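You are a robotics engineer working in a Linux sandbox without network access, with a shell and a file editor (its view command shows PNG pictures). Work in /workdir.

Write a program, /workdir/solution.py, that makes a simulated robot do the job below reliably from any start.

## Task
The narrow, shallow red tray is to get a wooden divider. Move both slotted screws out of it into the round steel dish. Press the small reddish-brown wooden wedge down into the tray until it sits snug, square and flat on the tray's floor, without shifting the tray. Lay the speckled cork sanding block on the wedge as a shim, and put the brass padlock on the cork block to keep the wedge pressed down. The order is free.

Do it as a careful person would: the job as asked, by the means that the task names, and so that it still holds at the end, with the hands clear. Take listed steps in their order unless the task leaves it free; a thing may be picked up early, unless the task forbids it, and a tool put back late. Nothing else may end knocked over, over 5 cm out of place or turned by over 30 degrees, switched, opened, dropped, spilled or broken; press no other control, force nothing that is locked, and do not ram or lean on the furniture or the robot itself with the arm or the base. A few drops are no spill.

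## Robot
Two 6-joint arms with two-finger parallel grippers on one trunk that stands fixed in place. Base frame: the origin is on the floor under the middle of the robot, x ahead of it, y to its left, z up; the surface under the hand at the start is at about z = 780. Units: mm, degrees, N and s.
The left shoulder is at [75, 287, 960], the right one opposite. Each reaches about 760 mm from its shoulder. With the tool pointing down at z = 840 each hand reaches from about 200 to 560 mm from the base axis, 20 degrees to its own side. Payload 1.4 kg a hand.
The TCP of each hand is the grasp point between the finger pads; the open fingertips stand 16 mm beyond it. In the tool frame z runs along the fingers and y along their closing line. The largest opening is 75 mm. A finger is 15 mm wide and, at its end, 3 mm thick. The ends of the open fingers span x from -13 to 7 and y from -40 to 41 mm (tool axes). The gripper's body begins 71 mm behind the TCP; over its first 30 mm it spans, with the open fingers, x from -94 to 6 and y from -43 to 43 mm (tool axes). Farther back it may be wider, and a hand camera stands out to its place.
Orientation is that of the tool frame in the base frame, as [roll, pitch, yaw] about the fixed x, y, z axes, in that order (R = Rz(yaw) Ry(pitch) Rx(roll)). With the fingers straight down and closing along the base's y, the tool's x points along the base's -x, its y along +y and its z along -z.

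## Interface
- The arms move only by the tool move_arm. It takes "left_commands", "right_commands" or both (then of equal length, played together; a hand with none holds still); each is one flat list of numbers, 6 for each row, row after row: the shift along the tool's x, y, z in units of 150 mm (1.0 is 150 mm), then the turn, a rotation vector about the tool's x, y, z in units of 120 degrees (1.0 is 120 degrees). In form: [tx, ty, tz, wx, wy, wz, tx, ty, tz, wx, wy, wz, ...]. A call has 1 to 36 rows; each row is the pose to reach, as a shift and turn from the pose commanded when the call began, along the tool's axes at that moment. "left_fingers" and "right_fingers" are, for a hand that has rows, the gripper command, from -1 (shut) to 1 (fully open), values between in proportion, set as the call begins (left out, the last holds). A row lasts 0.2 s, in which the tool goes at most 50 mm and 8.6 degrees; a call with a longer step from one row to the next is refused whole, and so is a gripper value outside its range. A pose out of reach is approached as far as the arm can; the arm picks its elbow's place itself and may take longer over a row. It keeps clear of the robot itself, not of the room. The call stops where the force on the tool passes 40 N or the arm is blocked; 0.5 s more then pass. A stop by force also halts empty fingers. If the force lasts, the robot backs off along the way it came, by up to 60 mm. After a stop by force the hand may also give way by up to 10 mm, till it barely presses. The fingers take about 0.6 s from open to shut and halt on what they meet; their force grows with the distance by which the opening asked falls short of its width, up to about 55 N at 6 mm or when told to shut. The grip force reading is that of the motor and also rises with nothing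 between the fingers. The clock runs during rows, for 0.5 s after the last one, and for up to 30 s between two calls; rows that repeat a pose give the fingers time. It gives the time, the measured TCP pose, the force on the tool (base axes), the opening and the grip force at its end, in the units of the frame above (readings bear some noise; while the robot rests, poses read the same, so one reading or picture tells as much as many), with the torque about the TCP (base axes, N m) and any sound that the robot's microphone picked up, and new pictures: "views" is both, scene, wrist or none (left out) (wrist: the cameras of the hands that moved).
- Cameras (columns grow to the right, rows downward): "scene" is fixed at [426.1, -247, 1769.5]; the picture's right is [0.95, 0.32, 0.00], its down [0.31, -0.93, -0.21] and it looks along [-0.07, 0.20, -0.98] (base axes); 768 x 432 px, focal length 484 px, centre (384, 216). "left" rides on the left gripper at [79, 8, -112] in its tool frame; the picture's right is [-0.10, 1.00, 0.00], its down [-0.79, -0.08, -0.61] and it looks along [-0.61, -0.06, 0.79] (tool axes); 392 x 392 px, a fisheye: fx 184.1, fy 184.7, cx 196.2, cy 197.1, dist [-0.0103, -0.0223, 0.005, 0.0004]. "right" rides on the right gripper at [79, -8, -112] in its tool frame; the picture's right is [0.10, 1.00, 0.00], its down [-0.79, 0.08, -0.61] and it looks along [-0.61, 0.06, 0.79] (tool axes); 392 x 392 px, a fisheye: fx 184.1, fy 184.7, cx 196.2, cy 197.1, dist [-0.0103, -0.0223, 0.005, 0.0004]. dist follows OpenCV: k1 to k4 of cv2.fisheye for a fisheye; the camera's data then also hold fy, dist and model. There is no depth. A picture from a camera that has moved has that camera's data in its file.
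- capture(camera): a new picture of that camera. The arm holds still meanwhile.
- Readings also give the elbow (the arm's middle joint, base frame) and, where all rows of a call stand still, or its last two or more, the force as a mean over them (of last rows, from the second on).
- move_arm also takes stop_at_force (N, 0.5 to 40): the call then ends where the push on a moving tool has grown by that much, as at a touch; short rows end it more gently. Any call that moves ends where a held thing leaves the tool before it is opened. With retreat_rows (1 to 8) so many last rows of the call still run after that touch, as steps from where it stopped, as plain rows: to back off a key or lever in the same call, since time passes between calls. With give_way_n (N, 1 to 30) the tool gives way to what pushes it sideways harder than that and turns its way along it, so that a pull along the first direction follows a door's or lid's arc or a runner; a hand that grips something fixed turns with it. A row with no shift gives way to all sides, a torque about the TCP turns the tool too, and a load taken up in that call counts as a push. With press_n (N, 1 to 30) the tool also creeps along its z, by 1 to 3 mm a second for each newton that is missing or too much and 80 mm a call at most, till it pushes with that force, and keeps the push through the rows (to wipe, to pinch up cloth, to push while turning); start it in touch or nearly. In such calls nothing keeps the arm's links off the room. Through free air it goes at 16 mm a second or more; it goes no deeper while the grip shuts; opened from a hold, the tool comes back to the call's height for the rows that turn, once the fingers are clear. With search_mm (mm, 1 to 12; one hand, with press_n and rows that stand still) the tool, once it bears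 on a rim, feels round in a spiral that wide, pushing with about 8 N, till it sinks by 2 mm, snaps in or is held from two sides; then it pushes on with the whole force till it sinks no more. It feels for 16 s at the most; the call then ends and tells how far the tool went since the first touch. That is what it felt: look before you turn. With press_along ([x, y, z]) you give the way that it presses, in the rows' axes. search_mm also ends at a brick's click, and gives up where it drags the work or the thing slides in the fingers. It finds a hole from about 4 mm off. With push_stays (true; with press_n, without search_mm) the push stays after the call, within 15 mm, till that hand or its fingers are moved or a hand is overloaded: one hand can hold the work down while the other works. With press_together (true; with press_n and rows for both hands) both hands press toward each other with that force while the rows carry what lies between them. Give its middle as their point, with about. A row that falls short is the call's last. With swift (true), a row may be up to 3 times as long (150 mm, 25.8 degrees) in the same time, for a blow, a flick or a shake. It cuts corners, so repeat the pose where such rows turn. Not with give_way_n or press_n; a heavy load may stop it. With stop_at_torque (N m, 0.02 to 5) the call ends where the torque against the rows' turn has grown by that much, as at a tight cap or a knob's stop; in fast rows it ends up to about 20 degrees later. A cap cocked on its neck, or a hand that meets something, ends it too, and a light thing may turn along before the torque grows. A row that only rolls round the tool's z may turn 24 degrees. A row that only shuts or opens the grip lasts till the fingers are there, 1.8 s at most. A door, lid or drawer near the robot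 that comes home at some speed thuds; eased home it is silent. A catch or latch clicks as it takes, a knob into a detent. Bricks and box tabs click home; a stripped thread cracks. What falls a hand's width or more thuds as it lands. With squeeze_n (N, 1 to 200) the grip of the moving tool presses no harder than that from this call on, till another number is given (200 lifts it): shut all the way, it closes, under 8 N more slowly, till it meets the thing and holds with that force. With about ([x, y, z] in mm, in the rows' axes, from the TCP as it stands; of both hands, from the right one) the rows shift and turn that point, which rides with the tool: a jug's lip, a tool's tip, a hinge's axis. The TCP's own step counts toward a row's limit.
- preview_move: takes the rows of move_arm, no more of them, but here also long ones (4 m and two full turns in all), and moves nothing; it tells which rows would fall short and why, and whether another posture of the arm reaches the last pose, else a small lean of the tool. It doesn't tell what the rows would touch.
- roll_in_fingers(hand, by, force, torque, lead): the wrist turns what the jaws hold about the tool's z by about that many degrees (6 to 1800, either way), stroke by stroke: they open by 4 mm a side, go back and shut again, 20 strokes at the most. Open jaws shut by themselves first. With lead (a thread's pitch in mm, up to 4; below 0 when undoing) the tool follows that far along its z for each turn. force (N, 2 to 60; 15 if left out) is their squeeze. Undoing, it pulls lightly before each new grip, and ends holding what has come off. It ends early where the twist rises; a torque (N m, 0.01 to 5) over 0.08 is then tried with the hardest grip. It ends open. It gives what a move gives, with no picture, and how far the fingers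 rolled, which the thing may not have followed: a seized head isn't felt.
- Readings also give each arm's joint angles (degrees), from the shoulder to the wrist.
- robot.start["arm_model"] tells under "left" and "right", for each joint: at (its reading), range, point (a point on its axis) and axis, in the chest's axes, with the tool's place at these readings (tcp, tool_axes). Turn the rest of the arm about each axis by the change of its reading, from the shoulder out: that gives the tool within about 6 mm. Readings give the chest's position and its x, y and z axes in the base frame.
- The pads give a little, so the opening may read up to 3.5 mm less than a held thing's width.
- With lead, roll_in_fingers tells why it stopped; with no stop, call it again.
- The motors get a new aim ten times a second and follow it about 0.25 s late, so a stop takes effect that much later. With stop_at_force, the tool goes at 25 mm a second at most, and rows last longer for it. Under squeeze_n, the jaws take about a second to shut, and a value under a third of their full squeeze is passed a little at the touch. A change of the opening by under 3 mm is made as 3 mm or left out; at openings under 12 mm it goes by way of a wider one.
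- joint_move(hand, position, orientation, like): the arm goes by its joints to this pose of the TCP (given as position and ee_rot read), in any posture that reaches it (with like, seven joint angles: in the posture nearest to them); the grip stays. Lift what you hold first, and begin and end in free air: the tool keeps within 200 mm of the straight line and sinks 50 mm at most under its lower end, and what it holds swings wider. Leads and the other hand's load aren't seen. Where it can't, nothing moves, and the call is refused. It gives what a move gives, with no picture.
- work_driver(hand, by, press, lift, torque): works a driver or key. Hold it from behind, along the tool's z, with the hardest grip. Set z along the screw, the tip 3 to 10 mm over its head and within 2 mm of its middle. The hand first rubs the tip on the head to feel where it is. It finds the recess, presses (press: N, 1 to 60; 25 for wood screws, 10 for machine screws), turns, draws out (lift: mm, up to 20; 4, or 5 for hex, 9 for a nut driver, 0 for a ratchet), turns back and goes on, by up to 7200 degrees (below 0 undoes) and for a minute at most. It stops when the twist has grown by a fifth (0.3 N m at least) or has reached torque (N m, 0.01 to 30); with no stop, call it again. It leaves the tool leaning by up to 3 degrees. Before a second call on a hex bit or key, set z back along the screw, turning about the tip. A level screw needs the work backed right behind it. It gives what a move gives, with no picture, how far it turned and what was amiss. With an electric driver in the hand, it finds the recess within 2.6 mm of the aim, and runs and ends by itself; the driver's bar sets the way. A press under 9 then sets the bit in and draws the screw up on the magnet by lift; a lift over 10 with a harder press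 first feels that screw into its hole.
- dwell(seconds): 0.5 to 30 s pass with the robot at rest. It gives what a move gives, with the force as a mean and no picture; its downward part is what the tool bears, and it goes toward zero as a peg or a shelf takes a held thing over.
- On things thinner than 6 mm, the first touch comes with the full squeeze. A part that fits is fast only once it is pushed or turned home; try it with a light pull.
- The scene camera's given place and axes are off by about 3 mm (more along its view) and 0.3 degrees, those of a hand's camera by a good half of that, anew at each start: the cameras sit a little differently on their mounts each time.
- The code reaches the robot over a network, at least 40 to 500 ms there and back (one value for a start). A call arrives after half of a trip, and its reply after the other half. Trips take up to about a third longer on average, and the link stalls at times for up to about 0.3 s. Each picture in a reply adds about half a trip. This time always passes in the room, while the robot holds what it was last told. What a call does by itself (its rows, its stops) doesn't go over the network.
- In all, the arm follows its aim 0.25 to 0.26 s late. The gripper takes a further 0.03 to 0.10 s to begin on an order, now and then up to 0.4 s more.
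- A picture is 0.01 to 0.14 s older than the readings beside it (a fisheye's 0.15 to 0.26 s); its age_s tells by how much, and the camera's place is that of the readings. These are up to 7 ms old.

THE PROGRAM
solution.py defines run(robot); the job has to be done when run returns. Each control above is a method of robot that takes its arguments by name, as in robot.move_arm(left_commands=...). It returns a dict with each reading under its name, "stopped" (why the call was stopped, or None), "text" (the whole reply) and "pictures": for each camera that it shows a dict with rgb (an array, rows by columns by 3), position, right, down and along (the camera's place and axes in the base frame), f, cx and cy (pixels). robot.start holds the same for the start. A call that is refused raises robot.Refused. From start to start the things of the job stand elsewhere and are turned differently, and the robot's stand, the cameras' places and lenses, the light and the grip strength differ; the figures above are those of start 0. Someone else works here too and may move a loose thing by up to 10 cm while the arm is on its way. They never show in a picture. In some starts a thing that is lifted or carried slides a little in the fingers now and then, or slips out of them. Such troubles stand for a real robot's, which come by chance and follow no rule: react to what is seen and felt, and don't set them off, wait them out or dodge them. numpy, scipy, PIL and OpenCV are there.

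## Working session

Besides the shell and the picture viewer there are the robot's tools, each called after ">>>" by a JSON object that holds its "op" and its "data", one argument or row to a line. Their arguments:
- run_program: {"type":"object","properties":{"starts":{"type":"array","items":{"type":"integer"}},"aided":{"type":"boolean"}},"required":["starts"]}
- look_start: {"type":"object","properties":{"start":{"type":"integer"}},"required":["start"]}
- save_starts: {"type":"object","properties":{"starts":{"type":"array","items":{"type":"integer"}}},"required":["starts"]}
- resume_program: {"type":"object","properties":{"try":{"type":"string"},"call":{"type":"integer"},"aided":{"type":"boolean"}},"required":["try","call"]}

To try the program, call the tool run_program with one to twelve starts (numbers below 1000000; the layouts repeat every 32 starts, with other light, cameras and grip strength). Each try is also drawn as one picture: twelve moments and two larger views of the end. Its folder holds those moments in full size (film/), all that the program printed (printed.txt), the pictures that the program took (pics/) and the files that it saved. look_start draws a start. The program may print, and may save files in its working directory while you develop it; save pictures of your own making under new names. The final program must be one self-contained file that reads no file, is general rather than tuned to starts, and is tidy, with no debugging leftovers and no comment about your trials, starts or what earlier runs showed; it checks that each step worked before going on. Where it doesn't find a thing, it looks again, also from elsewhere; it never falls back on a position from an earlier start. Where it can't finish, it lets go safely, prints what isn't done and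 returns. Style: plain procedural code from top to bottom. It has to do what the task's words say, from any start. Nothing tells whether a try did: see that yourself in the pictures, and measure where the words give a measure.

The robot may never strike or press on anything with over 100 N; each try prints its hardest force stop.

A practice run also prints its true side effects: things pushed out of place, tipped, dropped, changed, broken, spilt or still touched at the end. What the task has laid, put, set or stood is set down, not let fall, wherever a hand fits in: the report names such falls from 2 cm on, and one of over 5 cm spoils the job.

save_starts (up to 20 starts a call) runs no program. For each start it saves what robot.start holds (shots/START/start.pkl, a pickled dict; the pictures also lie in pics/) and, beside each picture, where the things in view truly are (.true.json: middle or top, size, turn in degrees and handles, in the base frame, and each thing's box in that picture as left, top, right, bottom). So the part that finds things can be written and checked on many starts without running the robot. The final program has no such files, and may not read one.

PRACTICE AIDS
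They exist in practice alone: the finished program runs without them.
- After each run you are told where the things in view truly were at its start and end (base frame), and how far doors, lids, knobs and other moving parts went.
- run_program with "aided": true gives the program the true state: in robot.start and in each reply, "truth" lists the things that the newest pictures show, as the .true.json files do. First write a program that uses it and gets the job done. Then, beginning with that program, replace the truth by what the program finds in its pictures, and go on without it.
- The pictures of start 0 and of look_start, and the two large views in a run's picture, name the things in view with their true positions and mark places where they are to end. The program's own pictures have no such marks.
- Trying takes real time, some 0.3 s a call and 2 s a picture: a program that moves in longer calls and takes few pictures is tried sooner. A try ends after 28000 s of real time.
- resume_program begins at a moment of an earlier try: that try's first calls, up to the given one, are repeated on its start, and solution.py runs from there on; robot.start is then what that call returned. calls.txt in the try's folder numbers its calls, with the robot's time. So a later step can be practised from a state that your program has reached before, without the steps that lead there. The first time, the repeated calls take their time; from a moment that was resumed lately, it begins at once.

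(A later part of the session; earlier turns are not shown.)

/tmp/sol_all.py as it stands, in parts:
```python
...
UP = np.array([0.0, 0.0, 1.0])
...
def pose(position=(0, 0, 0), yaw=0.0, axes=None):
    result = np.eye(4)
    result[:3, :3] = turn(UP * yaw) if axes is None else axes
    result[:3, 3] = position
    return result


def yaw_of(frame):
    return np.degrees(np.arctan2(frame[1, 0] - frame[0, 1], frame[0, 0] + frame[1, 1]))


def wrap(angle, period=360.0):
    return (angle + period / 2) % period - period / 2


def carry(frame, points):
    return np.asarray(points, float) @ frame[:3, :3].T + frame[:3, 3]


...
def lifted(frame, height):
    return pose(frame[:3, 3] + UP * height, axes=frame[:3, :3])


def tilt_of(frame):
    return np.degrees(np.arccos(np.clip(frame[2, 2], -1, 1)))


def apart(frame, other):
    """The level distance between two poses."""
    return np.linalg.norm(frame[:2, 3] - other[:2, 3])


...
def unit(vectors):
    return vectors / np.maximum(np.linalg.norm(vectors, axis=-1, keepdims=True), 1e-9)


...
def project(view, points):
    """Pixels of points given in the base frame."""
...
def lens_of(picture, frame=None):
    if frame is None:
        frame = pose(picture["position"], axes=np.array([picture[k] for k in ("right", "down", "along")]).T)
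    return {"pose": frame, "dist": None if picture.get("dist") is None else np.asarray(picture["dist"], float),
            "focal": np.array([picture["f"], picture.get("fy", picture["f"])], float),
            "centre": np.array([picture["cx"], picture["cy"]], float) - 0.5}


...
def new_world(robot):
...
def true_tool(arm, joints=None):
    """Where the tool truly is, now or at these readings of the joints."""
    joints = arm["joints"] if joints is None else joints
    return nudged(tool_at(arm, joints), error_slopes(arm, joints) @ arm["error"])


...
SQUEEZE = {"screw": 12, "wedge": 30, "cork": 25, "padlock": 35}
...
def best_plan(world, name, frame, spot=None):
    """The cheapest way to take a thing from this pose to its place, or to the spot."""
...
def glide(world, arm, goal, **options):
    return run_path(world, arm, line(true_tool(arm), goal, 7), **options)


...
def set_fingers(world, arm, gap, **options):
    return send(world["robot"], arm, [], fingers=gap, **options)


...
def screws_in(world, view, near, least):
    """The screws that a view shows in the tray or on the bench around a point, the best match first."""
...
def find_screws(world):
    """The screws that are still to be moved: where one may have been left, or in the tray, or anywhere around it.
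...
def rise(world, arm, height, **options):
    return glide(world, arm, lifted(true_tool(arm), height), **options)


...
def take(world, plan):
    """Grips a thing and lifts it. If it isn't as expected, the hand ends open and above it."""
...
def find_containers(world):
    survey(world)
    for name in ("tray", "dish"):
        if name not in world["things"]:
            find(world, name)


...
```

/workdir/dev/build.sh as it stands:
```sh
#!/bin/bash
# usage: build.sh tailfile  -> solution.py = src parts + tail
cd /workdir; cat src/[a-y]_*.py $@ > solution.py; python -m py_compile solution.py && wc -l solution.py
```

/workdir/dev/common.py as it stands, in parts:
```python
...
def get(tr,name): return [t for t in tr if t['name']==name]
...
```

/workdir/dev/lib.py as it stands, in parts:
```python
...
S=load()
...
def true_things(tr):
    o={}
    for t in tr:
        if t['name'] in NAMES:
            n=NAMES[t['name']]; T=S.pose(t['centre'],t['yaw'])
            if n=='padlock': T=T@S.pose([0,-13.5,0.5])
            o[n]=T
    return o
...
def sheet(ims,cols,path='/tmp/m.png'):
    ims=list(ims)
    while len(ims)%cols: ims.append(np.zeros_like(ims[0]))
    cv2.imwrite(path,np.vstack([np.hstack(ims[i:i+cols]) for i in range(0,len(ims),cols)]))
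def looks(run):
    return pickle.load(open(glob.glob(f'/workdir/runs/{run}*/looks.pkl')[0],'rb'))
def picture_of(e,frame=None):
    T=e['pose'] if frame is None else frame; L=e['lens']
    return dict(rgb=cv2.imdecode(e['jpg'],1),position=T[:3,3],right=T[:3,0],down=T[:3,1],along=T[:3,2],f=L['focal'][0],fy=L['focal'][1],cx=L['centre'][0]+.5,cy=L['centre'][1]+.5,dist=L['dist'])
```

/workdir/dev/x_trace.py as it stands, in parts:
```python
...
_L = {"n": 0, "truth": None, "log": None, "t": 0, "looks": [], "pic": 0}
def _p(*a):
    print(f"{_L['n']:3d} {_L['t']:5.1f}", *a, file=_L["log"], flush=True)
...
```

```bash
cd /workdir/dev; W=190 ./lg 018_start35 "PLAN|OUTCOME|miss|spot|look|STOP" 99 119
```

```text
99 look 77 r [488.3 -159. 924.1] gap 75.0 F [0.8 0.1 -2.5] tra[-8.2 -0.1 -0. -0.9] dis[-8.8 -3.8 0. -0.1] wed[-7.8 -1. -0.6 -0.2] pad[-7.3 -1. -0. 0.4]
99 OUTCOME {name: cork, outcome: dropped}
100 look 78 r [465. -166.5 916.6] gap 75.0 F [-5.3 -1.1 -1.2] tra[-8.1 -0.2 -0. -0.9] dis[-8.8 -4. -0. 0.1] wed[-7.8 -0.9 -0.7 -0.2] pad[-7.3 -1. 0. 0.1]
100 spot cork 0.64 [491.4 -202.1 795.] yaw 4.8
100 look 78 r [464.9 -166.3 916.8] gap 75.0 F [-5.3 -1.1 -1.2] tra[-8.2 -0.2 -0. -0.9] dis[-8.9 -4.1 -0. 0.1] cor[-2.5 -1.6 -6. -0.4] wed[-7.9 -0.8 -0.7 -0.2] pad[-7.4 -1. 0. -0.2]
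100 CHECK {name: wedge, miss: ([-2.7, 0.4, -0.7, 1. , -1. , 1.7])}
100 CHECK {name: cork, miss: ([-18.7, -81.1, -22. , 0. , 0. , 6.5])}
100 PLAN cork 7.5 [495.5 -202.6 795.] yaw 7.6 right lean 21 cant 10 62 None
101 look 79 r [492. -205.4 867.7] gap 75.0 F [0.3 0.4 1.2] tra[-8.2 -0.1 0. -0.7] dis[-9. -4.1 -0. 0.] wed[-7.8 -0.8 -0.7 -0.1]
101 spot cork 0.70 [490.9 -202.1 795.] yaw -175.8
101 look 79 r [491.9 -205.5 867.9] gap 75.0 F [0.3 0.4 1.2] tra[-8.3 -0. -0. -0.7] dis[-9. -4.2 -0. -0.1] cor[-7.1 -1.3 -6. -3.7] wed[-7.7 -0.8 -0.7 -0.1]
101 miss take cork 60 [-1. -4.9 -1. -0.4 0.3 -177.1] elbow 73
103 look 80 r [507. -227. 873.7] gap 75.0 F [5.7 1.5 -1.5] tra[-8.3 -0.1 0. -0.7] cor[-10.5 2.7 -6. -0.6] wed[-7.8 -0.9 -0.7 -0.2]
103 miss take cork 60 [17.6 -30.5 4.8 -9.5 -14.5 -50.1] elbow 40
104 look 81 r [487. -228.9 880.] gap 75.0 F [-0.1 -0.9 -1.9] tra[-8.2 -0. -0. -0.7] cor[-10.2 2.3 -6. -0.3] wed[-7.9 -0.9 -0.7 -0.2]
104 miss take cork 60 [-2.7 -32. 11.1 -11.1 -13. -50.] elbow 45
105 look 82 r [495.3 -226. 888.8] gap 75.0 F [-3.8 -1. -0.8] tra[-8.2 0. -0. -0.7] cor[-10.1 2. -6. -0.2] wed[-8. -1. -0.7 -0.2]
105 miss take cork 60 [5.5 -28.9 19.9 -9.5 -14.8 -49.5] elbow 43
106 look 83 r [491.6 -225.5 888.9] gap 75.0 F [5.4 1.3 0.5] tra[-8.2 0.2 0. -0.7] cor[-10.1 1.8 -6. -0.1] wed[-8. -0.9 -0.7 -0.3]
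106 miss take cork 60 [1.7 -28.1 20. -9.3 -14.3 -50.1] elbow 44
107 look 84 r [494.7 -225.3 888.5] gap 75.0 F [-7.7 -2.2 -1.6] tra[-8.2 0.2 -0. -0.8] cor[-10. 1.7 -6. -0.1] wed[-8. -1. -0.7 -0.3]
107 miss take cork 60 [4.7 -27.9 19.6 -9. -14.6 -49.6] elbow 43
108 look 85 r [491.4 -225.9 888.] gap 75.0 F [-3. -1.9 -1.8] tra[-8. 0.4 0. -0.8] cor[-9.9 1.6 -6. -0.] wed[-7.9 -0.8 -0.7 -0.4]
108 miss take cork 60 [1.4 -28.3 19. -9.2 -14.1 -50.1] elbow 44
109 look 86 r [496.5 -225.1 887.] gap 75.0 F [-4.8 -1.4 -1.4] tra[-8.2 0.3 -0. -0.8] cor[-9.9 1.5 -6. -0.] wed[-8. -1. -0.7 -0.4]
109 miss take cork 29 [6.5 -27.5 49.1 -8.8 -14.6 -49.7] elbow 43
110 look 87 r [483.8 -231.2 856.5] gap 75.0 F [-8.7 -2.8 -0.9] tra[-8.2 0.2 -0. -0.9] cor[-9.9 1.6 -6. -0.1] wed[-8.1 -1. -0.7 -0.5]
110 miss take cork 29 [-6.2 -33.6 18.6 -13.6 -11.5 -48.9] elbow 45
111 look 88 r [482.2 -232. 853.5] gap 75.0 F [-7.8 -2.1 -0.8] tra[-8.2 0.2 -0. -0.9] cor[-10. 1.7 -6. -0.] wed[-8.1 -1. -0.7 -0.5]
111 miss take cork 29 [-7.8 -34.6 15.6 -13.7 -10.7 -48.5] elbow 45
112 look 89 r [477.1 -234. 853.8] gap 75.0 F [-8.3 -2.2 -0.8] tra[-8.1 0.1 -0. -0.8] cor[-9.9 1.8 -6. -0.] wed[-8.1 -1. -0.7 -0.5]
112 miss take cork 29 [-12.9 -36.6 15.9 -14.3 -10.3 -48.8] elbow 47
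113 look 90 r [480.2 -233.3 852.] gap 75.0 F [-9. -2.2 -0.6] tra[-8.2 0.1 -0. -0.8] cor[-9.9 1.8 -6. -0.] wed[-8.1 -0.9 -0.7 -0.6]
113 miss take cork 29 [-9.8 -36. 14.1 -14.1 -10.4 -48.2] elbow 46
114 look 91 r [481.7 -232.4 851.6] gap 75.0 F [-9.6 -2.3 -0.9] tra[-8.1 0. -0. -0.9] cor[-9.9 1.8 -6. -0.] wed[-8.2 -1.1 -0.8 -0.6]
114 miss take cork 29 [-8.3 -35.1 13.7 -14.1 -10.6 -48.8] elbow 45
115 look 92 r [475.1 -235.9 852.3] gap 75.0 F [-8.7 -2. -0.3] tra[-8.1 0. 0. -0.9] cor[-10. 1.9 -6. -0.] wed[-8.2 -0.9 -0.7 -0.7]
115 miss take cork 29 [-14.8 -38.6 14.4 -14.8 -9.8 -48.1] elbow 47
116 look 93 r [482.6 -233.3 849.6] gap 75.0 F [-2.6 -0.7 -0.4] tra[-8. -0.1 -0. -0.9] cor[-10. 1.8 -6. -0.1] wed[-8.2 -1. -0.7 -0.8]
116 miss take cork 0 [-7.3 -36. 40.7 -14.4 -10.6 -48.8] elbow 45
117 look 94 r [474.9 -235.5 843.9] gap 74.8 F [-0.5 0.8 8.7] tra[-8. -1.1 -0. -0.9] cor[-9.9 1.8 -6. -0.1] wed[-8.1 -1.2 -0.8 0.4]
117 miss take cork 0 [-15.1 -38.2 35. -14.5 -10.7 -47.9] elbow 50
118 look 95 r [475.7 -234.7 842.5] gap 74.6 F [-7.3 0.1 13.2] tra[-8. -1. 0. -0.8] cor[-9.8 2.7 -6. -0.1] wed[-8.9 -1.3 -0.8 0.4]
118 miss take cork 0 [-14.4 -37.4 33.6 -15. -10.7 -48.2] elbow 49
119 look 96 r [476.8 -235. 841.5] gap 74.4 F [-8.1 1.1 19.1] tra[-8.1 -1. -0. -0.7] cor[-10.8 3.8 -5. -0.1] wed[-8.7 -1.4 -0.8 -0.6]
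119 miss take cork 0 [-13.3 -37.7 32.6 -15.3 -10.9 -47.2] elbow 48
```

```bash
cd /workdir/runs; ls | sed 's/_start.*//' | uniq -c | tr '\n' ' '; echo; for r in 010 011 012 013 014 015 016 017; do echo "== $r"; ../dev/sm $r | grep -E "\[|STOP|SOUND|ERROR"; done
```

```text
      1 003       1 004       6 005       4 006       3 007       1 008       1 009       3 010       2 011       6 012       8 013       8 014       1 015       7 016       8 017       4 018 
== 010
== 011
1: [scr lost@11] (via) scr (via) scr 
== 012
1: [scr lost@8] scr scr wed STOP@55 [cor lost@60] cor pad 
11: [scr lost@8] [scr lost@13] [scr lost@18] scr [scr lost@35] [scr lost@40] [scr lost@46] [scr lost@51] scr wed STOP@82 cor pad pad 
2: [scr lost@8] scr scr (via) wed wed STOP@67 cor pad 
4: [scr lost@8] [scr lost@13] [scr lost@18] [scr lost@23] [scr lost@28] [scr lost@33] [scr lost@38] [scr moved@42] [scr lost@49] scr (via) wed [wed moved@81] wed STOP@101 cor pad 
== 013
10: scr [scr lost@19] scr wed cor pad 
11: scr scr wed cor [pad moved@68] pad 
4: scr scr (via) wed wed cor [pad moved@91] pad 
5: scr scr wed [cor moved@48] cor pad 
6: scr scr wed [cor moved@52] cor pad 
7: scr [scr lost@18] [scr lost@22] [scr lost@25] [scr lost@29] scr wed cor pad 
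8: scr scr wed cor [pad moved@62] pad 
9: scr scr wed [cor moved@55] cor (via) 
== 014
12: scr scr STOP@43 STOP@47 wed STOP@83 STOP@85 STOP@87 STOP@89 STOP@91 STOP@93 STOP@95 STOP@97 STOP@99 STOP@101 wed wed cor pad 
13: scr [scr lost@29] (via) scr scr wed cor pad 
17: scr scr wed [cor moved@55] cor pad 
18: scr scr wed STOP@57 [cor dropped@60] cor STOP@82 [pad dropped@85] pad 
19: scr scr STOP@32 [wed dropped@35] wed cor STOP@73 [pad dropped@76] pad 
9: [scr lost@10] scr [scr lost@26] scr wed cor pad 
== 015
== 016
12: scr scr [wed moved@41] wed cor pad 
16: scr scr wed [cor lost@52] cor pad 
== 017
24: scr scr wed cor STOP@78 [pad dropped@81] pad 
28: scr [scr lost@22] scr wed cor STOP@73 [pad dropped@76] STOP@85 [pad dropped@88] pad awk: fatal: cannot open file `/workdir/runs/015_start14/log.txt' for reading: No such file or directory
```

```bash
cd /workdir/dev; W=200 ./lg 018_start46 "PLAN|OUTCOME|miss|screw|GRIP|STOP" 0 32; sed -n 5,12p ../runs/018_start46/calls.txt | cut -c1-200; cat t_sp.py
```

```text
4 screws [0.97 [518.5 -144.7 786.5] yaw 0.0, 0.96 [551.4 -112.5 786.5] yaw 0.0, 0.98 [551.1 -112.5 786.5] yaw 0.0, 0.97 [515.7 -145.4 790.5] yaw 0.0, 0.98 [547.8 -114.1 790.5] yaw 0.0, 0.98 [547.6 -11
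4 PLAN screw 2.9 [547.6 -114.1 790.5] yaw 0.0 right lean 24 cant 0 10 None
5 screw 0.96 [547.9 -113.5 790.5]
5 miss take screw 60 [-0.2 0.5 -1.7 0. 0.3 -0.1] elbow 48
5 screw 0.96 [547.9 -113.5 790.5]
5 miss take screw 16 [-0.2 0.5 42.3 0. 0.3 -0.1] elbow 48
6 screw 0.96 [547.9 -113.5 790.5]
6 miss take screw 16 [0.8 -0.2 1. -0.1 -0.2 0.2] elbow 54
6 miss take screw 0 [0.8 -0.2 17. -0.1 -0.2 0.2] elbow 54
7 miss take screw 0 [-0.6 0.3 -0.1 0. -0. 0.2] elbow 56
8 GRIP gap 0.0
10 OUTCOME {name: screw, outcome: dropped}
11 screws [0.97 [518. -144.7 786.5] yaw 0.0, 0.65 [581.4 -111.5 783.4] yaw 75.0 tilt 77.0, 0.98 [515.6 -145.3 790.5] yaw 0.0, 0.63 [577.2 -112.9 787.4] yaw 75.0 tilt 77.0] [[521.0, -143.0, 791.0], [58
11 PLAN screw 2.5 [515.6 -145.3 790.5] yaw 0.0 right lean 18 cant 0 10 None
12 screw 0.95 [515.3 -145.8 790.5]
12 miss take screw 60 [-2.4 -0.3 -0.9 -0.2 0.5 0.1] elbow 55
12 screw 0.95 [515.2 -145.8 790.5]
12 miss take screw 16 [-2.3 -0.3 43.1 -0.2 0.5 0.1] elbow 55
13 screw 0.96 [515.7 -145.6 790.5]
13 miss take screw 16 [-1. 0.1 -2.3 -0.1 0.1 0.] elbow 60
13 miss take screw 0 [-1. 0.1 13.7 -0.1 0.1 0.] elbow 60
14 miss take screw 0 [-1.1 0. -1.7 -0.2 0.4 0.] elbow 61
15 GRIP gap 8.9
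17 TESTDROP screw 83
24 OUTCOME {name: screw, outcome: dropped}
25 screws [0.94 [541.9 -36.3 783.4] yaw 15.0 tilt 77.0, 0.64 [579.1 -114.7 787.4] yaw 60.0 tilt 77.0, 0.64 [578.9 -114.7 787.4] yaw 60.0 tilt 77.0] [[544.0, -35.0, 783.0], [583.0, -112.0, 787.0]]
25 PLAN screw 7.6 [541.9 -36.3 783.4] yaw 15.0 tilt 77.0 right lean 30 cant -0 10 None
26 screw 0.92 [542.1 -36.7 783.4]
26 miss take screw 60 [0. -0.2 -1.2 0.2 0.1 0.1] elbow 48
26 screw 0.92 [542. -36.7 783.4]
26 miss take screw 16 [0. -0.2 42.8 0.2 0.1 0.1] elbow 48
27 screw 0.95 [543.3 -36.2 783.4]
27 miss take screw 16 [-1.9 -1.6 -0.1 0.1 0.1 -0.1] elbow 54
27 miss take screw 0 [-1.9 -1.6 15.9 0.1 0.1 -0.1] elbow 54
28 miss take screw 0 [-0.9 -0.6 -2.1 -0.2 0.4 -0.1] elbow 54
29 GRIP gap 0.0
31 OUTCOME {name: screw, outcome: dropped}
32 screws [0.97 [553.3 -32.7 786.5] yaw 0.0 tilt 180.0, 0.65 [572.4 -114.5 786.5] yaw 0.0, 0.64 [568. -114. 790.5] yaw 0.0] [[557.0, -30.0, 787.0], [583.0, -112.0, 787.0]]
32 PLAN screw 5.7 [553.3 -32.7 786.5] yaw 0.0 tilt 180.0 left lean 43 cant 0 10 None
 raise RuntimeError("a screw cant be got into the dish")
RuntimeError: a screw cant be got into the dish
5 22.3 s move_arm
6 25.3 s move_arm
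7 27.5 s move_arm
8 30.3 s move_arm
9 31.6 s move_arm
10 34.6 s move_arm
11 37.1 s move_arm
12 40.0 s move_arm
from lib import *
# crops round the true screws: run then call numbers
run=sys.argv[1]; L=looks(run); ims=[]
for n in map(int,sys.argv[2:]):
    e=[e for e in L if e['n']==n][-1]; p=picture_of(e); v=S.hand_view(p,e['pose']@np.linalg.inv(e['mount']),e['mount'],e['gap'])
    tt=true_things(e['truth']); offs=[e['things'][k][:3,3]-tt[k][:3,3] for k in ('tray','dish') if k in tt]
    sc=[t for t in e['truth'] if t['name']=='slotted screw']; print(n,[(t['centre'],t['tilt']) for t in sc],e['tool'][:3,3].round(0),e['gap'])
    t=min(sc,key=lambda t:np.linalg.norm(np.array(t['centre'])[:2]-e['tool'][:2,3])) if sc else None
    P=np.array(t['centre'])+(offs[0] if offs else 0) if t else e['tool'][:3,3]
    c=np.clip(S.project(v,P).astype(int),30,360); sl=np.s_[c[1]-22:c[1]+22,c[0]-22:c[0]+22]
    a=cv2.resize(p['rgb'][sl][:,:,::-1],None,fx=4,fy=4,interpolation=cv2.INTER_CUBIC); b=cv2.resize((255*v['like']['screw']*v['free'])[sl].astype(np.uint8),None,fx=4,fy=4)
    im=np.vstack([a,cv2.cvtColor(b,cv2.COLOR_GRAY2BGR)]); cv2.putText(im,str(n),(2,14),0,.5,(0,255,255),1); ims.append(im)
sheet(ims,min(len(ims),7))
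```

```bash
cd /workdir/dev; cat lib.py | head -60; cat > t_tip.py <<'EOF'
from lib import *
# larger crops round the fingertips: run, call numbers
run=sys.argv[1]; L=looks(run); ims=[]
for n in map(int,sys.argv[2:]):
    e=[e for e in L if e['n']==n][-1]; p=picture_of(e); v=S.lens_of(p,e['mount'])
    c=S.project(v,[0,0,14.]).astype(int); sl=np.s_[c[1]-45:c[1]+25,c[0]-35:c[0]+35]
    a=cv2.resize(p['rgb'][sl][:,:,::-1],None,fx=4,fy=4,interpolation=cv2.INTER_CUBIC)
    print(n,[(t['centre'],t['tilt']) for t in e['truth'] or [] if t['name']=='slotted screw'], e['gap'])
    cv2.putText(a,str(n),(2,14),0,.5,(0,255,255),1); ims.append(a)
sheet(ims,min(len(ims),4))
EOF
python t_tip.py 018_start46 6 7 10 13 14 27 28 31
```

```text
import sys,glob,types,json,pickle,numpy as np,cv2
np.set_printoptions(precision=2,suppress=True,linewidth=200)
def load():
    m=types.ModuleType('sol'); src=''.join(open(f).read() for f in sorted(glob.glob('/workdir/src/[a-y]_*.py')))
    open('/tmp/sol_all.py','w').write(src)
    exec(compile(src,'/tmp/sol_all.py','exec'),m.__dict__); return m
S=load()
from common import truth,start,get,reading,campose
NAMES={'red screw tray':'tray','steel dish':'dish','wood offcut':'wedge','sanding block':'cork','padlock':'padlock'}
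def true_things(tr):
    o={}
    for t in tr:
        if t['name'] in NAMES:
            n=NAMES[t['name']]; T=S.pose(t['centre'],t['yaw'])
            if n=='padlock': T=T@S.pose([0,-13.5,0.5])
            o[n]=T
    return o
def draw(view,things,k=3,col=(0,255,0),im=None):
    if im is None: im=cv2.resize(view['rgb'][:,:,::-1].astype(np.uint8),None,fx=k,fy=k,interpolation=cv2.INTER_CUBIC)
    for n,T in things.items():
        if n not in S.SHAPES or T is None: continue
        P,px,half,nr,ol=S.seen_edges(view,n,T,{a:b for a,b in things.items() if a in S.SHAPES and b is not None})
        for p,h in zip(px,half):
            a=((p-.7*h+.5)*k-.5)*16; b=((p+.7*h+.5)*k-.5)*16
            if abs(a).max()<1e6: cv2.line(im,tuple(int(v) for v in a),tuple(int(v) for v in b),col,1,cv2.LINE_AA,4)
        if n=='padlock':
            for p in S.project(view,S.carry(T,S.SHAPES[n]['shackle'])):
                if abs(p).max()<1e4: cv2.circle(im,tuple(int(v) for v in (p+.5)*k),1,col,-1)
    return im
def sheet(ims,cols,path='/tmp/m.png'):
    ims=list(ims)
    while len(ims)%cols: ims.append(np.zeros_like(ims[0]))
    cv2.imwrite(path,np.vstack([np.hstack(ims[i:i+cols]) for i in range(0,len(ims),cols)]))
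def looks(run):
    return pickle.load(open(glob.glob(f'/workdir/runs/{run}*/looks.pkl')[0],'rb'))
def picture_of(e,frame=None):
    T=e['pose'] if frame is None else frame; L=e['lens']
    return dict(rgb=cv2.imdecode(e['jpg'],1),position=T[:3,3],right=T[:3,0],down=T[:3,1],along=T[:3,2],f=L['focal'][0],fy=L['focal'][1],cx=L['centre'][0]+.5,cy=L['centre'][1]+.5,dist=L['dist'])
6 [([521.0, -143.0, 791.0], 0), ([553.0, -112.0, 791.0], 0)] 28.4
7 [([521.0, -143.0, 791.0], 0), ([553.0, -112.0, 791.0], 0)] 28.4
10 [([521.0, -143.0, 791.0], 0), ([583.0, -112.0, 787.0], 78)] 28.1
13 [([521.0, -143.0, 791.0], 0), ([583.0, -112.0, 787.0], 78)] 29.4
14 [([521.0, -143.0, 791.0], 0), ([583.0, -112.0, 787.0], 78)] 29.4
27 [([544.0, -35.0, 783.0], 78), ([583.0, -112.0, 787.0], 78)] 37.0
28 [([544.0, -35.0, 783.0], 78), ([583.0, -112.0, 787.0], 78)] 20.5
31 [([557.0, -30.0, 787.0], 180), ([583.0, -112.0, 787.0], 78)] 19.1
```

View /tmp/m.png

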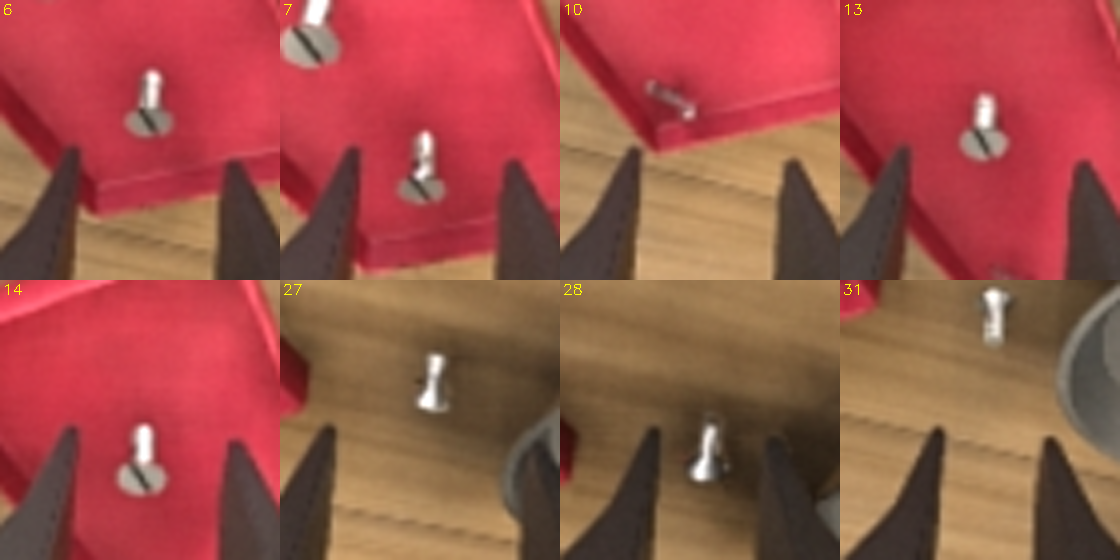

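```bash
cd /workdir; cat > dev/x_pinch.py <<'EOF'

def _pinch_run(robot):
    world = new_world(robot)
    find_containers(world)
    rng = np.random.default_rng(int(abs(world["arms"]["left"]["mount"][0, 3]) * 1e4))
    global LEANS
    all_leans = LEANS
    view = None
    for i in range(26):
        screws = screws_in(world, view, world["things"]["tray"][:3, 3], 0.85) if view else []
        screws = screws or find_screws(world)
        if not screws: break
        screws.sort(key=lambda T: -T[2, 2] * (1 if i < 14 else -1) + rng.uniform(0, .1))
        world["things"]["screw"], world["other screws"] = screws[0], screws[1:]
        T = screws[0]
        LEANS = (all_leans[2:][rng.integers(7)],)
        plan = best_plan(world, "screw", T)
        LEANS = all_leans
        if plan["cost"] > 12: plan = best_plan(world, "screw", T)
        if not np.isfinite(plan["cost"]): break
        G = T @ plan["grip"]
        side = G[:3, 1]; fwd = np.cross(side, UP)
        standing = abs(T[2, 2]) > .7
        dx, dz = rng.uniform(-4.5, 4.5), rng.uniform(-3.5, 4) if standing else rng.uniform(-2, 2.5)
        SQUEEZE["screw"] = sq = int(rng.choice([6, 12]))
        plan["grip"] = np.linalg.inv(T) @ pose(dx * fwd + dz * UP) @ G
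        out = take(world, plan)
        arm = plan["arm"]; gap = arm["gap"]
        if "origin" in plan:
            m = _L["grip_at"][:3, 3] - (plan["origin"] @ np.linalg.inv(T) @ G)[:3, 3]
            ax = np.degrees(np.arccos(np.clip(unit(T[:2, 2]) @ fwd[:2], -1, 1))) if not standing else -1
            _p("PINCH", f"{T[2,2]:.1f} {180-tilt_of(G):.0f} {m@fwd:.1f} {m@side:.1f} {m[2]:.1f} {sq} {plan['width']} {ax:.0f} {_L['grip_gap']} {gap} {out}")
        if out == "held":
            glide(world, arm, lifted(_L["grip_at"], 1.0), touching=True)
            set_fingers(world, arm, arm["gap"] + 11); arm["held"] = None
            rise(world, arm, 20)
            view = rise(world, arm, 50, fingers=75)
        else:
            view = None
        world["things"].pop("screw", None); world["other screws"] = []
_run = _pinch_run
_trace = trace
def trace(world, kind, **d):
    if kind == "grip": _L["grip_at"] = true_tool(d["arm"]); _L["grip_gap"] = d["arm"]["gap"]
    _trace(world, kind, **d)
EOF
dev/build.sh dev/x_trace.py dev/x_pinch.py
```

```text
1752 solution.py
```

>>> {"op": "run_program", "data": {
  "starts": [46,3,8,21],
  "aided": true
}}

```text
start 46: the program ran to its end; ended at 103 s after 36 calls; force stops 0; side effects: none; picture: runs/019_start46/film.png
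truly, at the start (base frame, mm): slotted screw middle [521.0, -143.0, 791.0], turned 45.0 degrees; steel dish middle [535.0, 37.0, 790.0], turned 95.0 degrees; slotted screw middle [553.0, -112.0, 791.0], turned 45.0 degrees; wood offcut middle [352.0, -197.0, 789.0], turned -4.0 degrees; screw tray top [535.0, -129.0, 784.0], turned 45.0 degrees; sanding block middle [383.0, -312.0, 795.0], turned -59.0 degrees; padlock middle [325.0, 34.0, 787.0], turned 28.0 degrees; stay nut middle [518.0, 25.0, 788.0], turned 120.0 degrees; stay nut middle [533.0, 58.0, 788.0], turned 95.0 degrees; red screw tray middle [535.0, -129.0, 786.0], turned 45.0 degrees; stay nut middle [554.0, 28.0, 788.0], turned 145.0 degrees; middle bench drawer middle [440.0, 10.0, 650.0], slid to 0.0 (shut 0.0, open 328.0); hardwood block middle [640.0, -435.0, 805.0], turned -177.0 degrees
truly, at the end (base frame, mm): slotted screw middle [530.0, -108.0, 787.0], turned 164.0 degrees; steel dish middle [535.0, 37.0, 790.0], turned 95.0 degrees; slotted screw middle [562.0, -110.0, 787.0], turned 68.0 degrees; wood offcut middle [352.0, -197.0, 789.0], turned -4.0 degrees; screw tray top [538.0, -128.0, 784.0], turned 45.0 degrees; sanding block middle [383.0, -312.0, 795.0], turned -59.0 degrees; padlock middle [325.0, 34.0, 787.0], turned 28.0 degrees; red screw tray middle [538.0, -128.0, 786.0], turned 45.0 degrees; stay nut middle [518.0, 25.0, 788.0], turned 120.0 degrees; stay nut middle [554.0, 28.0, 788.0], turned 145.0 degrees; stay nut middle [533.0, 58.0, 788.0], turned 95.0 degrees; middle bench drawer middle [440.0, 10.0, 650.0], slid to 0.0 (shut 0.0, open 328.0); hardwood block middle [640.0, -435.0, 805.0], turned -177.0 degrees; key plate middle [760.0, -395.0, 782.0], turned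 -168.0 degrees; near latch rod of the blue locker door middle [662.0, 212.0, 793.0], slid to 0.0 (shut 0.0, open 16.0); left bench drawer middle [441.0, 503.0, 650.0], slid to 0.0 (shut 0.0, open 328.0)
truly, parts that move: middle bench drawer slides from 0 (shut) to 328 (open) mm: 0 at the start, 0 to 0 on the way, 0 at the end; left bench drawer slides from 0 (shut) to 328 (open) mm: 0 at the start, 0 to 0 on the way, 0 at the end; right bench drawer slides from 0 (shut) to 328 (open) mm: 0 at the start, 0 to 0 on the way, 0 at the end; near latch rod of the blue locker door slides from 0 (shut) to 16 (open) mm: 0 at the start, 0 to 0 on the way, 0 at the end
calls 36 t 102.9

start 3: the program ran to its end; ended at 215 s after 83 calls; force stops 0; side effects: none; picture: runs/019_start3/film.png
truly, at the start (base frame, mm): slotted screw middle [507.0, -127.0, 791.0], turned 17.0 degrees; steel dish middle [479.0, 55.0, 790.0], turned -174.0 degrees; slotted screw middle [550.0, -114.0, 791.0], turned 17.0 degrees; wood offcut middle [314.0, -205.0, 789.0], turned 88.0 degrees; screw tray top [526.0, -121.0, 784.0], turned 17.0 degrees; sanding block middle [418.0, -268.0, 795.0], turned 35.0 degrees; padlock middle [363.0, -24.0, 787.0], turned -142.0 degrees; stay nut middle [458.0, 53.0, 788.0], turned -174.0 degrees; stay nut middle [492.0, 38.0, 788.0], turned -149.0 degrees; stay nut middle [487.0, 74.0, 788.0], turned -124.0 degrees; red screw tray middle [526.0, -121.0, 786.0], turned 17.0 degrees; middle bench drawer middle [440.0, 10.0, 650.0], slid to 0.0 (shut 0.0, open 328.0); hardwood block middle [640.0, -435.0, 805.0], turned -177.0 degrees; right bench drawer middle [440.0, -484.0, 650.0], slid to 0.0 (shut 0.0, open 328.0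)
truly, at the end (base frame, mm): slotted screw middle [515.0, -102.0, 787.0], turned -10.0 degrees; steel dish middle [479.0, 55.0, 790.0], turned -174.0 degrees; slotted screw middle [552.0, -124.0, 787.0], turned 174.0 degrees; wood offcut middle [314.0, -205.0, 789.0], turned 88.0 degrees; screw tray top [540.0, -105.0, 784.0], turned 0.0 degrees; sanding block middle [418.0, -268.0, 795.0], turned 35.0 degrees; padlock middle [363.0, -24.0, 787.0], turned -142.0 degrees; red screw tray middle [540.0, -105.0, 786.0], turned 0.0 degrees; stay nut middle [492.0, 38.0, 788.0], turned -149.0 degrees; stay nut middle [458.0, 53.0, 788.0], turned -174.0 degrees; stay nut middle [487.0, 74.0, 788.0], turned -124.0 degrees; middle bench drawer middle [440.0, 10.0, 650.0], slid to 0.0 (shut 0.0, open 328.0); hardwood block middle [640.0, -435.0, 805.0], turned -177.0 degrees; key plate middle [760.0, -395.0, 782.0], turned -168.0 degrees; near latch rod of the blue locker door middle [662.0, 212.0, 793.0], slid to 0.0 (shut 0.0, open 16.0); left bench drawer middle [441.0, 503.0, 650.0], slid to 0.0 (shut 0.0, open 328.0)
truly, parts that move: middle bench drawer slides from 0 (shut) to 328 (open) mm: 0 at the start, 0 to 0 on the way, 0 at the end; right bench drawer slides from 0 (shut) to 328 (open) mm: 0 at the start, 0 to 0 on the way, 0 at the end; left bench drawer slides from 0 (shut) to 328 (open) mm: 0 at the start, 0 to 0 on the way, 0 at the end; near latch rod of the blue locker door slides from 0 (shut) to 16 (open) mm: 0 at the start, 0 to 0 on the way, 0 at the end
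calls 83 t 214.9

start 8: the program ran to its end; ended at 241 s after 93 calls; force stops 0; side effects: none; picture: runs/019_start8/film.png
truly, at the start (base frame, mm): slotted screw middle [530.0, -170.0, 791.0], turned -136.0 degrees; steel dish middle [501.0, 62.0, 790.0], turned 5.0 degrees; slotted screw middle [498.0, -202.0, 791.0], turned -136.0 degrees; wood offcut middle [396.0, -67.0, 789.0], turned -102.0 degrees; screw tray top [516.0, -184.0, 784.0], turned -136.0 degrees; sanding block middle [490.0, -325.0, 795.0], turned -20.0 degrees; padlock middle [391.0, 93.0, 787.0], turned 139.0 degrees; red screw tray middle [516.0, -184.0, 786.0], turned -136.0 degrees; stay nut middle [492.0, 43.0, 788.0], turned 55.0 degrees; stay nut middle [489.0, 79.0, 788.0], turned 30.0 degrees; stay nut middle [522.0, 64.0, 788.0], turned 5.0 degrees; middle bench drawer middle [440.0, 10.0, 650.0], slid to 0.0 (shut 0.0, open 328.0); hardwood block middle [640.0, -435.0, 805.0], turned -177.0 degrees; right bench drawer middle [440.0, -484.0, 650.0], slid to 0.0 (shut 0.0, open 328.0)
truly, at the end (base frame, mm): slotted screw middle [531.0, -169.0, 788.0], turned 166.0 degrees; steel dish middle [501.0, 62.0, 790.0], turned 5.0 degrees; slotted screw middle [495.0, -195.0, 787.0], turned -149.0 degrees; wood offcut middle [396.0, -67.0, 789.0], turned -102.0 degrees; screw tray top [517.0, -184.0, 784.0], turned -136.0 degrees; sanding block middle [490.0, -325.0, 795.0], turned -20.0 degrees; padlock middle [391.0, 93.0, 787.0], turned 139.0 degrees; red screw tray middle [517.0, -184.0, 786.0], turned -136.0 degrees; stay nut middle [492.0, 43.0, 788.0], turned 55.0 degrees; stay nut middle [522.0, 64.0, 788.0], turned 5.0 degrees; stay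 nut middle [489.0, 79.0, 788.0], turned 30.0 degrees; hardwood block middle [640.0, -435.0, 805.0], turned -177.0 degrees; middle bench drawer middle [440.0, 10.0, 650.0], slid to 0.0 (shut 0.0, open 328.0); key plate middle [760.0, -395.0, 782.0], turned -168.0 degrees; right bench drawer middle [440.0, -484.0, 650.0], slid to 0.0 (shut 0.0, open 328.0); punch middle [660.0, -535.0, 791.0], turned -3.0 degrees
truly, parts that move: middle bench drawer slides from 0 (shut) to 328 (open) mm: 0 at the start, 0 to 0 on the way, 0 at the end; right bench drawer slides from 0 (shut) to 328 (open) mm: 0 at the start, 0 to 0 on the way, 0 at the end; left bench drawer slides from 0 (shut) to 328 (open) mm: 0 at the start, 0 to 0 on the way, 0 at the end
calls 93 t 240.6

start 21: the program ran to its end; ended at 640 s after 237 calls; force stops 0; side effects: none; picture: runs/019_start21/film.png
truly, at the start (base frame, mm): slotted screw middle [595.0, -34.0, 791.0], turned 157.0 degrees; steel dish middle [541.0, 126.0, 790.0], turned 173.0 degrees; slotted screw middle [554.0, -16.0, 791.0], turned 157.0 degrees; wood offcut middle [418.0, -83.0, 789.0], turned -178.0 degrees; screw tray top [577.0, -26.0, 784.0], turned 157.0 degrees; sanding block middle [435.0, -175.0, 795.0], turned -159.0 degrees; padlock middle [424.0, 0.0, 787.0], turned 36.0 degrees; stay nut middle [520.0, 128.0, 788.0], turned 173.0 degrees; stay nut middle [549.0, 106.0, 788.0], turned -162.0 degrees; stay nut middle [554.0, 143.0, 788.0], turned -137.0 degrees; red screw tray middle [577.0, -26.0, 786.0], turned 157.0 degrees; middle bench drawer middle [490.0, 110.0, 650.0], slid to 0.0 (shut 0.0, open 328.0)
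truly, at the end (base frame, mm): slotted screw middle [604.0, -77.0, 787.0], turned 112.0 degrees; steel dish middle [541.0, 126.0, 790.0], turned 173.0 degrees; slotted screw middle [572.0, -8.0, 787.0], turned 93.0 degrees; wood offcut middle [418.0, -83.0, 789.0], turned -178.0 degrees; screw tray top [587.0, -46.0, 784.0], turned 151.0 degrees; sanding block middle [435.0, -175.0, 795.0], turned -159.0 degrees; padlock middle [424.0, 0.0, 787.0], turned 36.0 degrees; red screw tray middle [587.0, -46.0, 786.0], turned 151.0 degrees; stay nut middle [549.0, 106.0, 788.0], turned -162.0 degrees; stay nut middle [520.0, 128.0, 788.0], turned 173.0 degrees; stay nut middle [554.0, 143.0, 788.0], turned -137.0 degrees; hardwood block middle [690.0, -335.0, 805.0], turned -177.0 degrees; key plate middle [810.0, -295.0, 782.0], turned -168.0 degrees; middle bench drawer middle [490.0, 110.0, 650.0], slid to 0.0 (shut 0.0, open 328.0); key plate middle [865.0, -295.0, 782.0], turned -133.0 degrees; punch middle [710.0, -435.0, 791.0], turned -3.0 degrees
truly, parts that move: middle bench drawer slides from 0 (shut) to 328 (open) mm: 0 at the start, 0 to 0 on the way, 0 at the end; left bench drawer slides from 0 (shut) to 328 (open) mm: 0 at the start, 0 to 0 on the way, 0 at the end; right bench drawer slides from 0 (shut) to 328 (open) mm: 0 at the start, 0 to 0 on the way, 0 at the end; near latch rod of the blue locker door slides from 0 (shut) to 16 (open) mm: 0 at the start, 0 to 0 on the way, 0 at the end; latch spindle of the blue locker door turns from 0 (shut) to 60 (open) degrees: 0 at the start, 0 to 0 on the way, 0 at the end
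calls 237 t 639.5
```

```bash
cd /workdir/runs; for d in 019_*; do echo $d; grep -h "PINCH" $d/log.txt | awk '{$2="";$3="";print}'; done; grep -h " screws" 019_start46/log.txt | tail -3 | cut -c1-400
```

```text
019_start21
16   1.0 39 -7.5 -0.9 -5.1 12 10 -1 0.0 27.9 dropped
22   1.0 30 -0.5 -0.1 0.1 12 10 -1 8.6 8.6 held
31   1.0 35 -4.1 0.4 -0.4 6 10 -1 9.1 9.1 held
44   1.0 24 -4.6 0.1 2.4 6 10 -1 9.3 9.3 held
58   1.0 39 6.8 0.3 2.3 12 10 -1 8.7 8.7 held
67   1.0 35 2.3 0.4 -3.0 12 10 -1 9.1 9.1 held
76   1.0 39 -3.7 -0.0 -0.9 12 10 -1 8.6 8.6 held
86   1.0 30 -0.9 0.6 -1.9 12 10 -1 8.7 8.9 held
96   1.0 24 2.6 0.3 -3.1 12 10 -1 8.4 8.4 held
106   1.0 39 3.4 -0.4 3.8 6 10 -1 0.0 27.9 dropped
117   1.0 35 -1.3 -0.2 -0.3 12 10 -1 0.2 28.1 dropped
125   1.0 35 -2.7 0.2 3.2 6 10 -1 0.0 27.9 dropped
131   1.0 30 3.3 -0.7 -2.5 6 10 -1 9.1 9.1 held
142   1.0 30 -5.4 -0.2 -1.0 6 10 -1 0.2 28.1 dropped
149   1.0 39 0.1 0.5 -2.3 12 10 -1 11.2 11.2 held
160   1.0 35 1.0 0.2 2.8 12 10 -1 4.4 4.2 held
170   1.0 39 3.4 0.1 -0.3 6 10 -1 11.8 11.8 held
181   1.0 39 -1.0 -0.9 2.0 12 10 -1 0.0 27.9 dropped
190   0.2 39 1.4 -1.5 -0.4 6 10 140 0.2 19.2 dropped
199   0.2 39 0.5 1.4 -1.7 6 10 160 0.0 19.0 dropped
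212   0.2 39 -0.2 2.6 -0.3 6 10 0 9.1 9.1 held
224   0.2 35 -2.5 0.3 -0.8 12 10 40 8.2 8.2 held
233   0.2 35 2.0 1.3 -1.2 6 10 40 7.6 7.6 held
019_start3
10   1.0 0 -4.5 -1.1 1.2 12 10 -1 8.7 8.7 held
19   1.0 30 -5.0 0.4 -3.6 12 10 -1 8.2 8.2 held
28   1.0 24 -0.8 1.2 -0.6 6 10 -1 8.7 8.7 held
37   1.0 39 -1.6 0.2 0.2 6 10 -1 8.7 8.7 held
46   1.0 30 -2.4 -0.3 -2.9 6 10 -1 8.6 8.6 held
56   1.0 24 2.7 -0.4 -0.1 6 10 -1 8.9 8.9 held
67   1.0 10 -1.9 -0.8 6.9 12 10 -1 0.0 27.9 dropped
74   1.0 24 -1.1 1.3 1.3 12 10 -1 0.0 27.9 dropped
82   1.0 35 -2.8 0.1 -2.2 6 10 -1 6.8 27.7 dropped
019_start46
9   1.0 30 0.5 1.0 -3.7 12 10 -1 8.6 8.6 held
18   1.0 24 2.0 -0.2 -4.2 12 10 -1 8.9 8.9 held
28   1.0 30 0.3 -0.1 0.1 12 10 -1 0.0 28.1 dropped
35   1.0 35 -3.5 0.0 -2.8 6 10 -1 0.0 28.1 dropped
019_start8
9   1.0 0 -2.1 -0.7 -0.5 12 10 -1 9.0 9.0 held
19   1.0 0 -1.6 1.3 -3.0 12 10 -1 8.6 8.6 held
28   1.0 30 -0.9 -0.2 -0.5 12 10 -1 8.6 8.6 held
37   1.0 18 -2.7 -0.7 -0.4 6 10 -1 9.0 9.0 held
46   1.0 10 2.5 -0.1 3.2 6 10 -1 9.3 9.3 held
55   1.0 10 3.1 0.3 -0.1 12 10 -1 8.6 8.6 held
64   1.0 24 2.0 -0.3 -2.9 6 10 -1 8.3 8.3 held
73   1.0 39 2.8 0.2 -4.2 12 10 -1 8.6 8.6 held
82   1.0 24 1.5 -0.8 0.2 6 10 -1 9.0 9.0 held
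92   1.0 24 -4.4 -0.4 2.2 6 10 -1 0.0 28.2 dropped
 22  64.2  screws ['0.99 [ 517.6 -144.3  786.5] yaw 0.0 tilt 0.0', '0.97 [ 549.6 -108.7  786.5] yaw 0.0 tilt 0.0', '1.00 [ 515.6 -144.4  790.5] yaw 0.0 tilt 0.0', '0.98 [ 546.6 -109.9  790.5] yaw 0.0 tilt 0.0'] [[521.0, -143.0, 791.0], [551.0, -108.0, 791.0]]
 29  83.0  screws ['0.97 [ 518.6 -144.   786.5] yaw 0.0 tilt 0.0', '0.97 [ 561.2 -111.3  783.4] yaw -15.0 tilt 77.0', '0.97 [ 515.7 -144.9  790.5] yaw 0.0 tilt 0.0', '0.97 [ 557.1 -113.1  787.4] yaw -15.0 tilt 77.0'] [[522.0, -143.0, 791.0], [562.0, -110.0, 787.0]]
 36 102.9  screws ['0.96 [ 563.1 -110.5  783.4] yaw -30.0 tilt 77.0', '0.84 [ 527.8 -105.9  783.4] yaw 105.0 tilt 77.0', '0.95 [ 558.7 -112.4  787.4] yaw -30.0 tilt 77.0', '0.83 [ 525.1 -107.6  787.4] yaw 105.0 tilt 77.0'] [[530.0, -108.0, 787.0], [562.0, -110.0, 787.0]]
```

```bash
cd /workdir/dev; cat > t_traymove.py <<'EOF'
from lib import *
for run in sys.argv[1:]:
    L=looks(run); last=None; print(run)
    for e in L:
        tt=true_things(e['truth'] or [])
        if 'tray' not in tt: continue
        T=tt['tray']
        if last is not None and (S.apart(T,last[1])>1.1 or abs(S.wrap(S.yaw_of(T)-S.yaw_of(last[1]),180))>1.1):
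            loc=S.carry(np.linalg.inv(e['things']['tray']),e['tool'][:3,3])
            print('  ',last[0],'->',e['n'],(T-last[1])[:3,3],S.wrap(S.yaw_of(T)-S.yaw_of(last[1]),180).round(),'tool in tray',loc.round(),'gap',e['gap'])
        last=(e['n'],T)
EOF
python t_traymove.py 019_start46 019_start3 019_start8 019_start21
```

```text
019_start46
   25 -> 28 [2. 0. 0.] 0.0 tool in tray [18.  8. 71.] gap 28.1
   32 -> 35 [1. 1. 0.] 0.0 tool in tray [-33.   8.  67.] gap 28.1
019_start3
   71 -> 74 [ 1. -1.  0.] -1.0 tool in tray [ 7.  4. 66.] gap 27.9
   78 -> 80 [11. 16. 10.] -16.0 tool in tray [ 22. -25.  32.] gap 1.7
   80 -> 82 [  1.   1. -10.] 0.0 tool in tray [ 24. -25.  81.] gap 27.7
019_start8
019_start21
   129 -> 131 [ 0. -2.  0.] 0.0 tool in tray [38. -5. 36.] gap 9.1
   147 -> 149 [-3.  0. 15.] -7.0 tool in tray [ 15. -30.  32.] gap 11.2
   158 -> 160 [12. -5.  9.] 12.0 tool in tray [ 16. -29.  38.] gap 4.2
   160 -> 161 [ 1. -3. -7.] 1.0 tool in tray [ 14. -28.  23.] gap 4.2
   168 -> 170 [-9. -3. 14.] -14.0 tool in tray [ 13. -27.  34.] gap 11.8
   170 -> 171 [  2.  -3. -14.] 0.0 tool in tray [ 13. -29.  16.] gap 11.8
   178 -> 181 [-3. -6.  0.] 2.0 tool in tray [ 27. -35.  71.] gap 27.9
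   186 -> 187 [1. 1. 0.] 0.0 tool in tray [ 18. -16.  17.] gap 18.1
   187 -> 190 [-1.  3.  0.] 1.0 tool in tray [ 18. -15.  65.] gap 19.2
   196 -> 199 [3. 0. 0.] -1.0 tool in tray [ 29. -18.  64.] gap 19.0
   210 -> 212 [3. 4. 0.] 1.0 tool in tray [-33.  22.  35.] gap 9.1
   213 -> 215 [ 0. -2.  0.] -1.0 tool in tray [-34.  18.  34.] gap 20.1
   222 -> 224 [ 0. -2.  0.] 0.0 tool in tray [-36.  24.  37.] gap 8.2
   225 -> 227 [ 1. -1.  0.] 0.0 tool in tray [-32.  26.  36.] gap 19.2
   234 -> 236 [ 3. -1.  0.] 0.0 tool in tray [-32.  23.  35.] gap 18.6
```

```bash
cd /workdir/dev; cat > t_scrmove.py <<'EOF'
from lib import *
for run in sys.argv[1:]:
    L=looks(run); seen=[]; print(run); tray=None
    for e in L[:32]:
        tt=true_things(e['truth'] or []); tray=tt.get('tray',tray)
        for t in e['truth'] or []:
            if t['name']=='slotted screw' and tray is not None and not e['held']:
                c=np.array(t['centre'])
                if all(np.linalg.norm(c-s)>2.5 for s in seen) and not ('dish' in tt and np.linalg.norm((c-tt['dish'][:3,3])[:2])<50):
                    seen.append(c); print('  ',e['n'],S.carry(np.linalg.inv(tray),c).round(),'tilt',t['tilt'],'yaw',t['yaw'],'tool',S.carry(np.linalg.inv(tray),e['tool'][:3,3]).round(),e['gap'])
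EOF
python t_scrmove.py 013_start10 013_start7 014_start13 014_start9 017_start28
```

```text
013_start10
   1 [-20.  -1.   5.] tilt 0 yaw -10.0 tool [-304.  491.  203.] 74.9
   1 [25. -1.  5.] tilt 0 yaw -10.0 tool [-304.  491.  203.] 74.9
   18 [-29.  -8.   1.] tilt 78 yaw -46.0 tool [22. -8. 35.] 33.9
013_start7
   1 [-20.   0.   5.] tilt 0 yaw 150.0 tool [ 462. -351.  203.] 75.0
   1 [25.  1.  5.] tilt 0 yaw 150.0 tool [ 462. -351.  203.] 75.0
   16 [23. -8.  1.] tilt 78 yaw -156.0 tool [28. 27. 83.] 74.5
014_start13
   4 [-20.  -0.   5.] tilt 0 yaw 180.0 tool [56. 29. 85.] 75.2
   4 [25.  0.  5.] tilt 0 yaw 180.0 tool [56. 29. 85.] 75.2
   28 [-31. -13.   1.] tilt 78 yaw 139.0 tool [37. -4. 34.] 38.8
014_start9
   4 [-20.  -0.   5.] tilt 0 yaw -18.0 tool [-16. -10.  83.] 75.0
   4 [25. -0.  5.] tilt 0 yaw -18.0 tool [-16. -10.  83.] 75.0
   9 [ 12. -13.   1.] tilt 78 yaw 27.0 tool [-32.   1.  39.] 28.3
017_start28
   3 [-20.  -0.   5.] tilt 0 yaw -6.0 tool [-23. -17.  81.] 75.0
   3 [25. -0.  5.] tilt 0 yaw -6.0 tool [-23. -17.  81.] 75.0
   22 [27. 14.  5.] tilt 0 yaw -9.0 tool [-27.   4.  88.] 26.9
```

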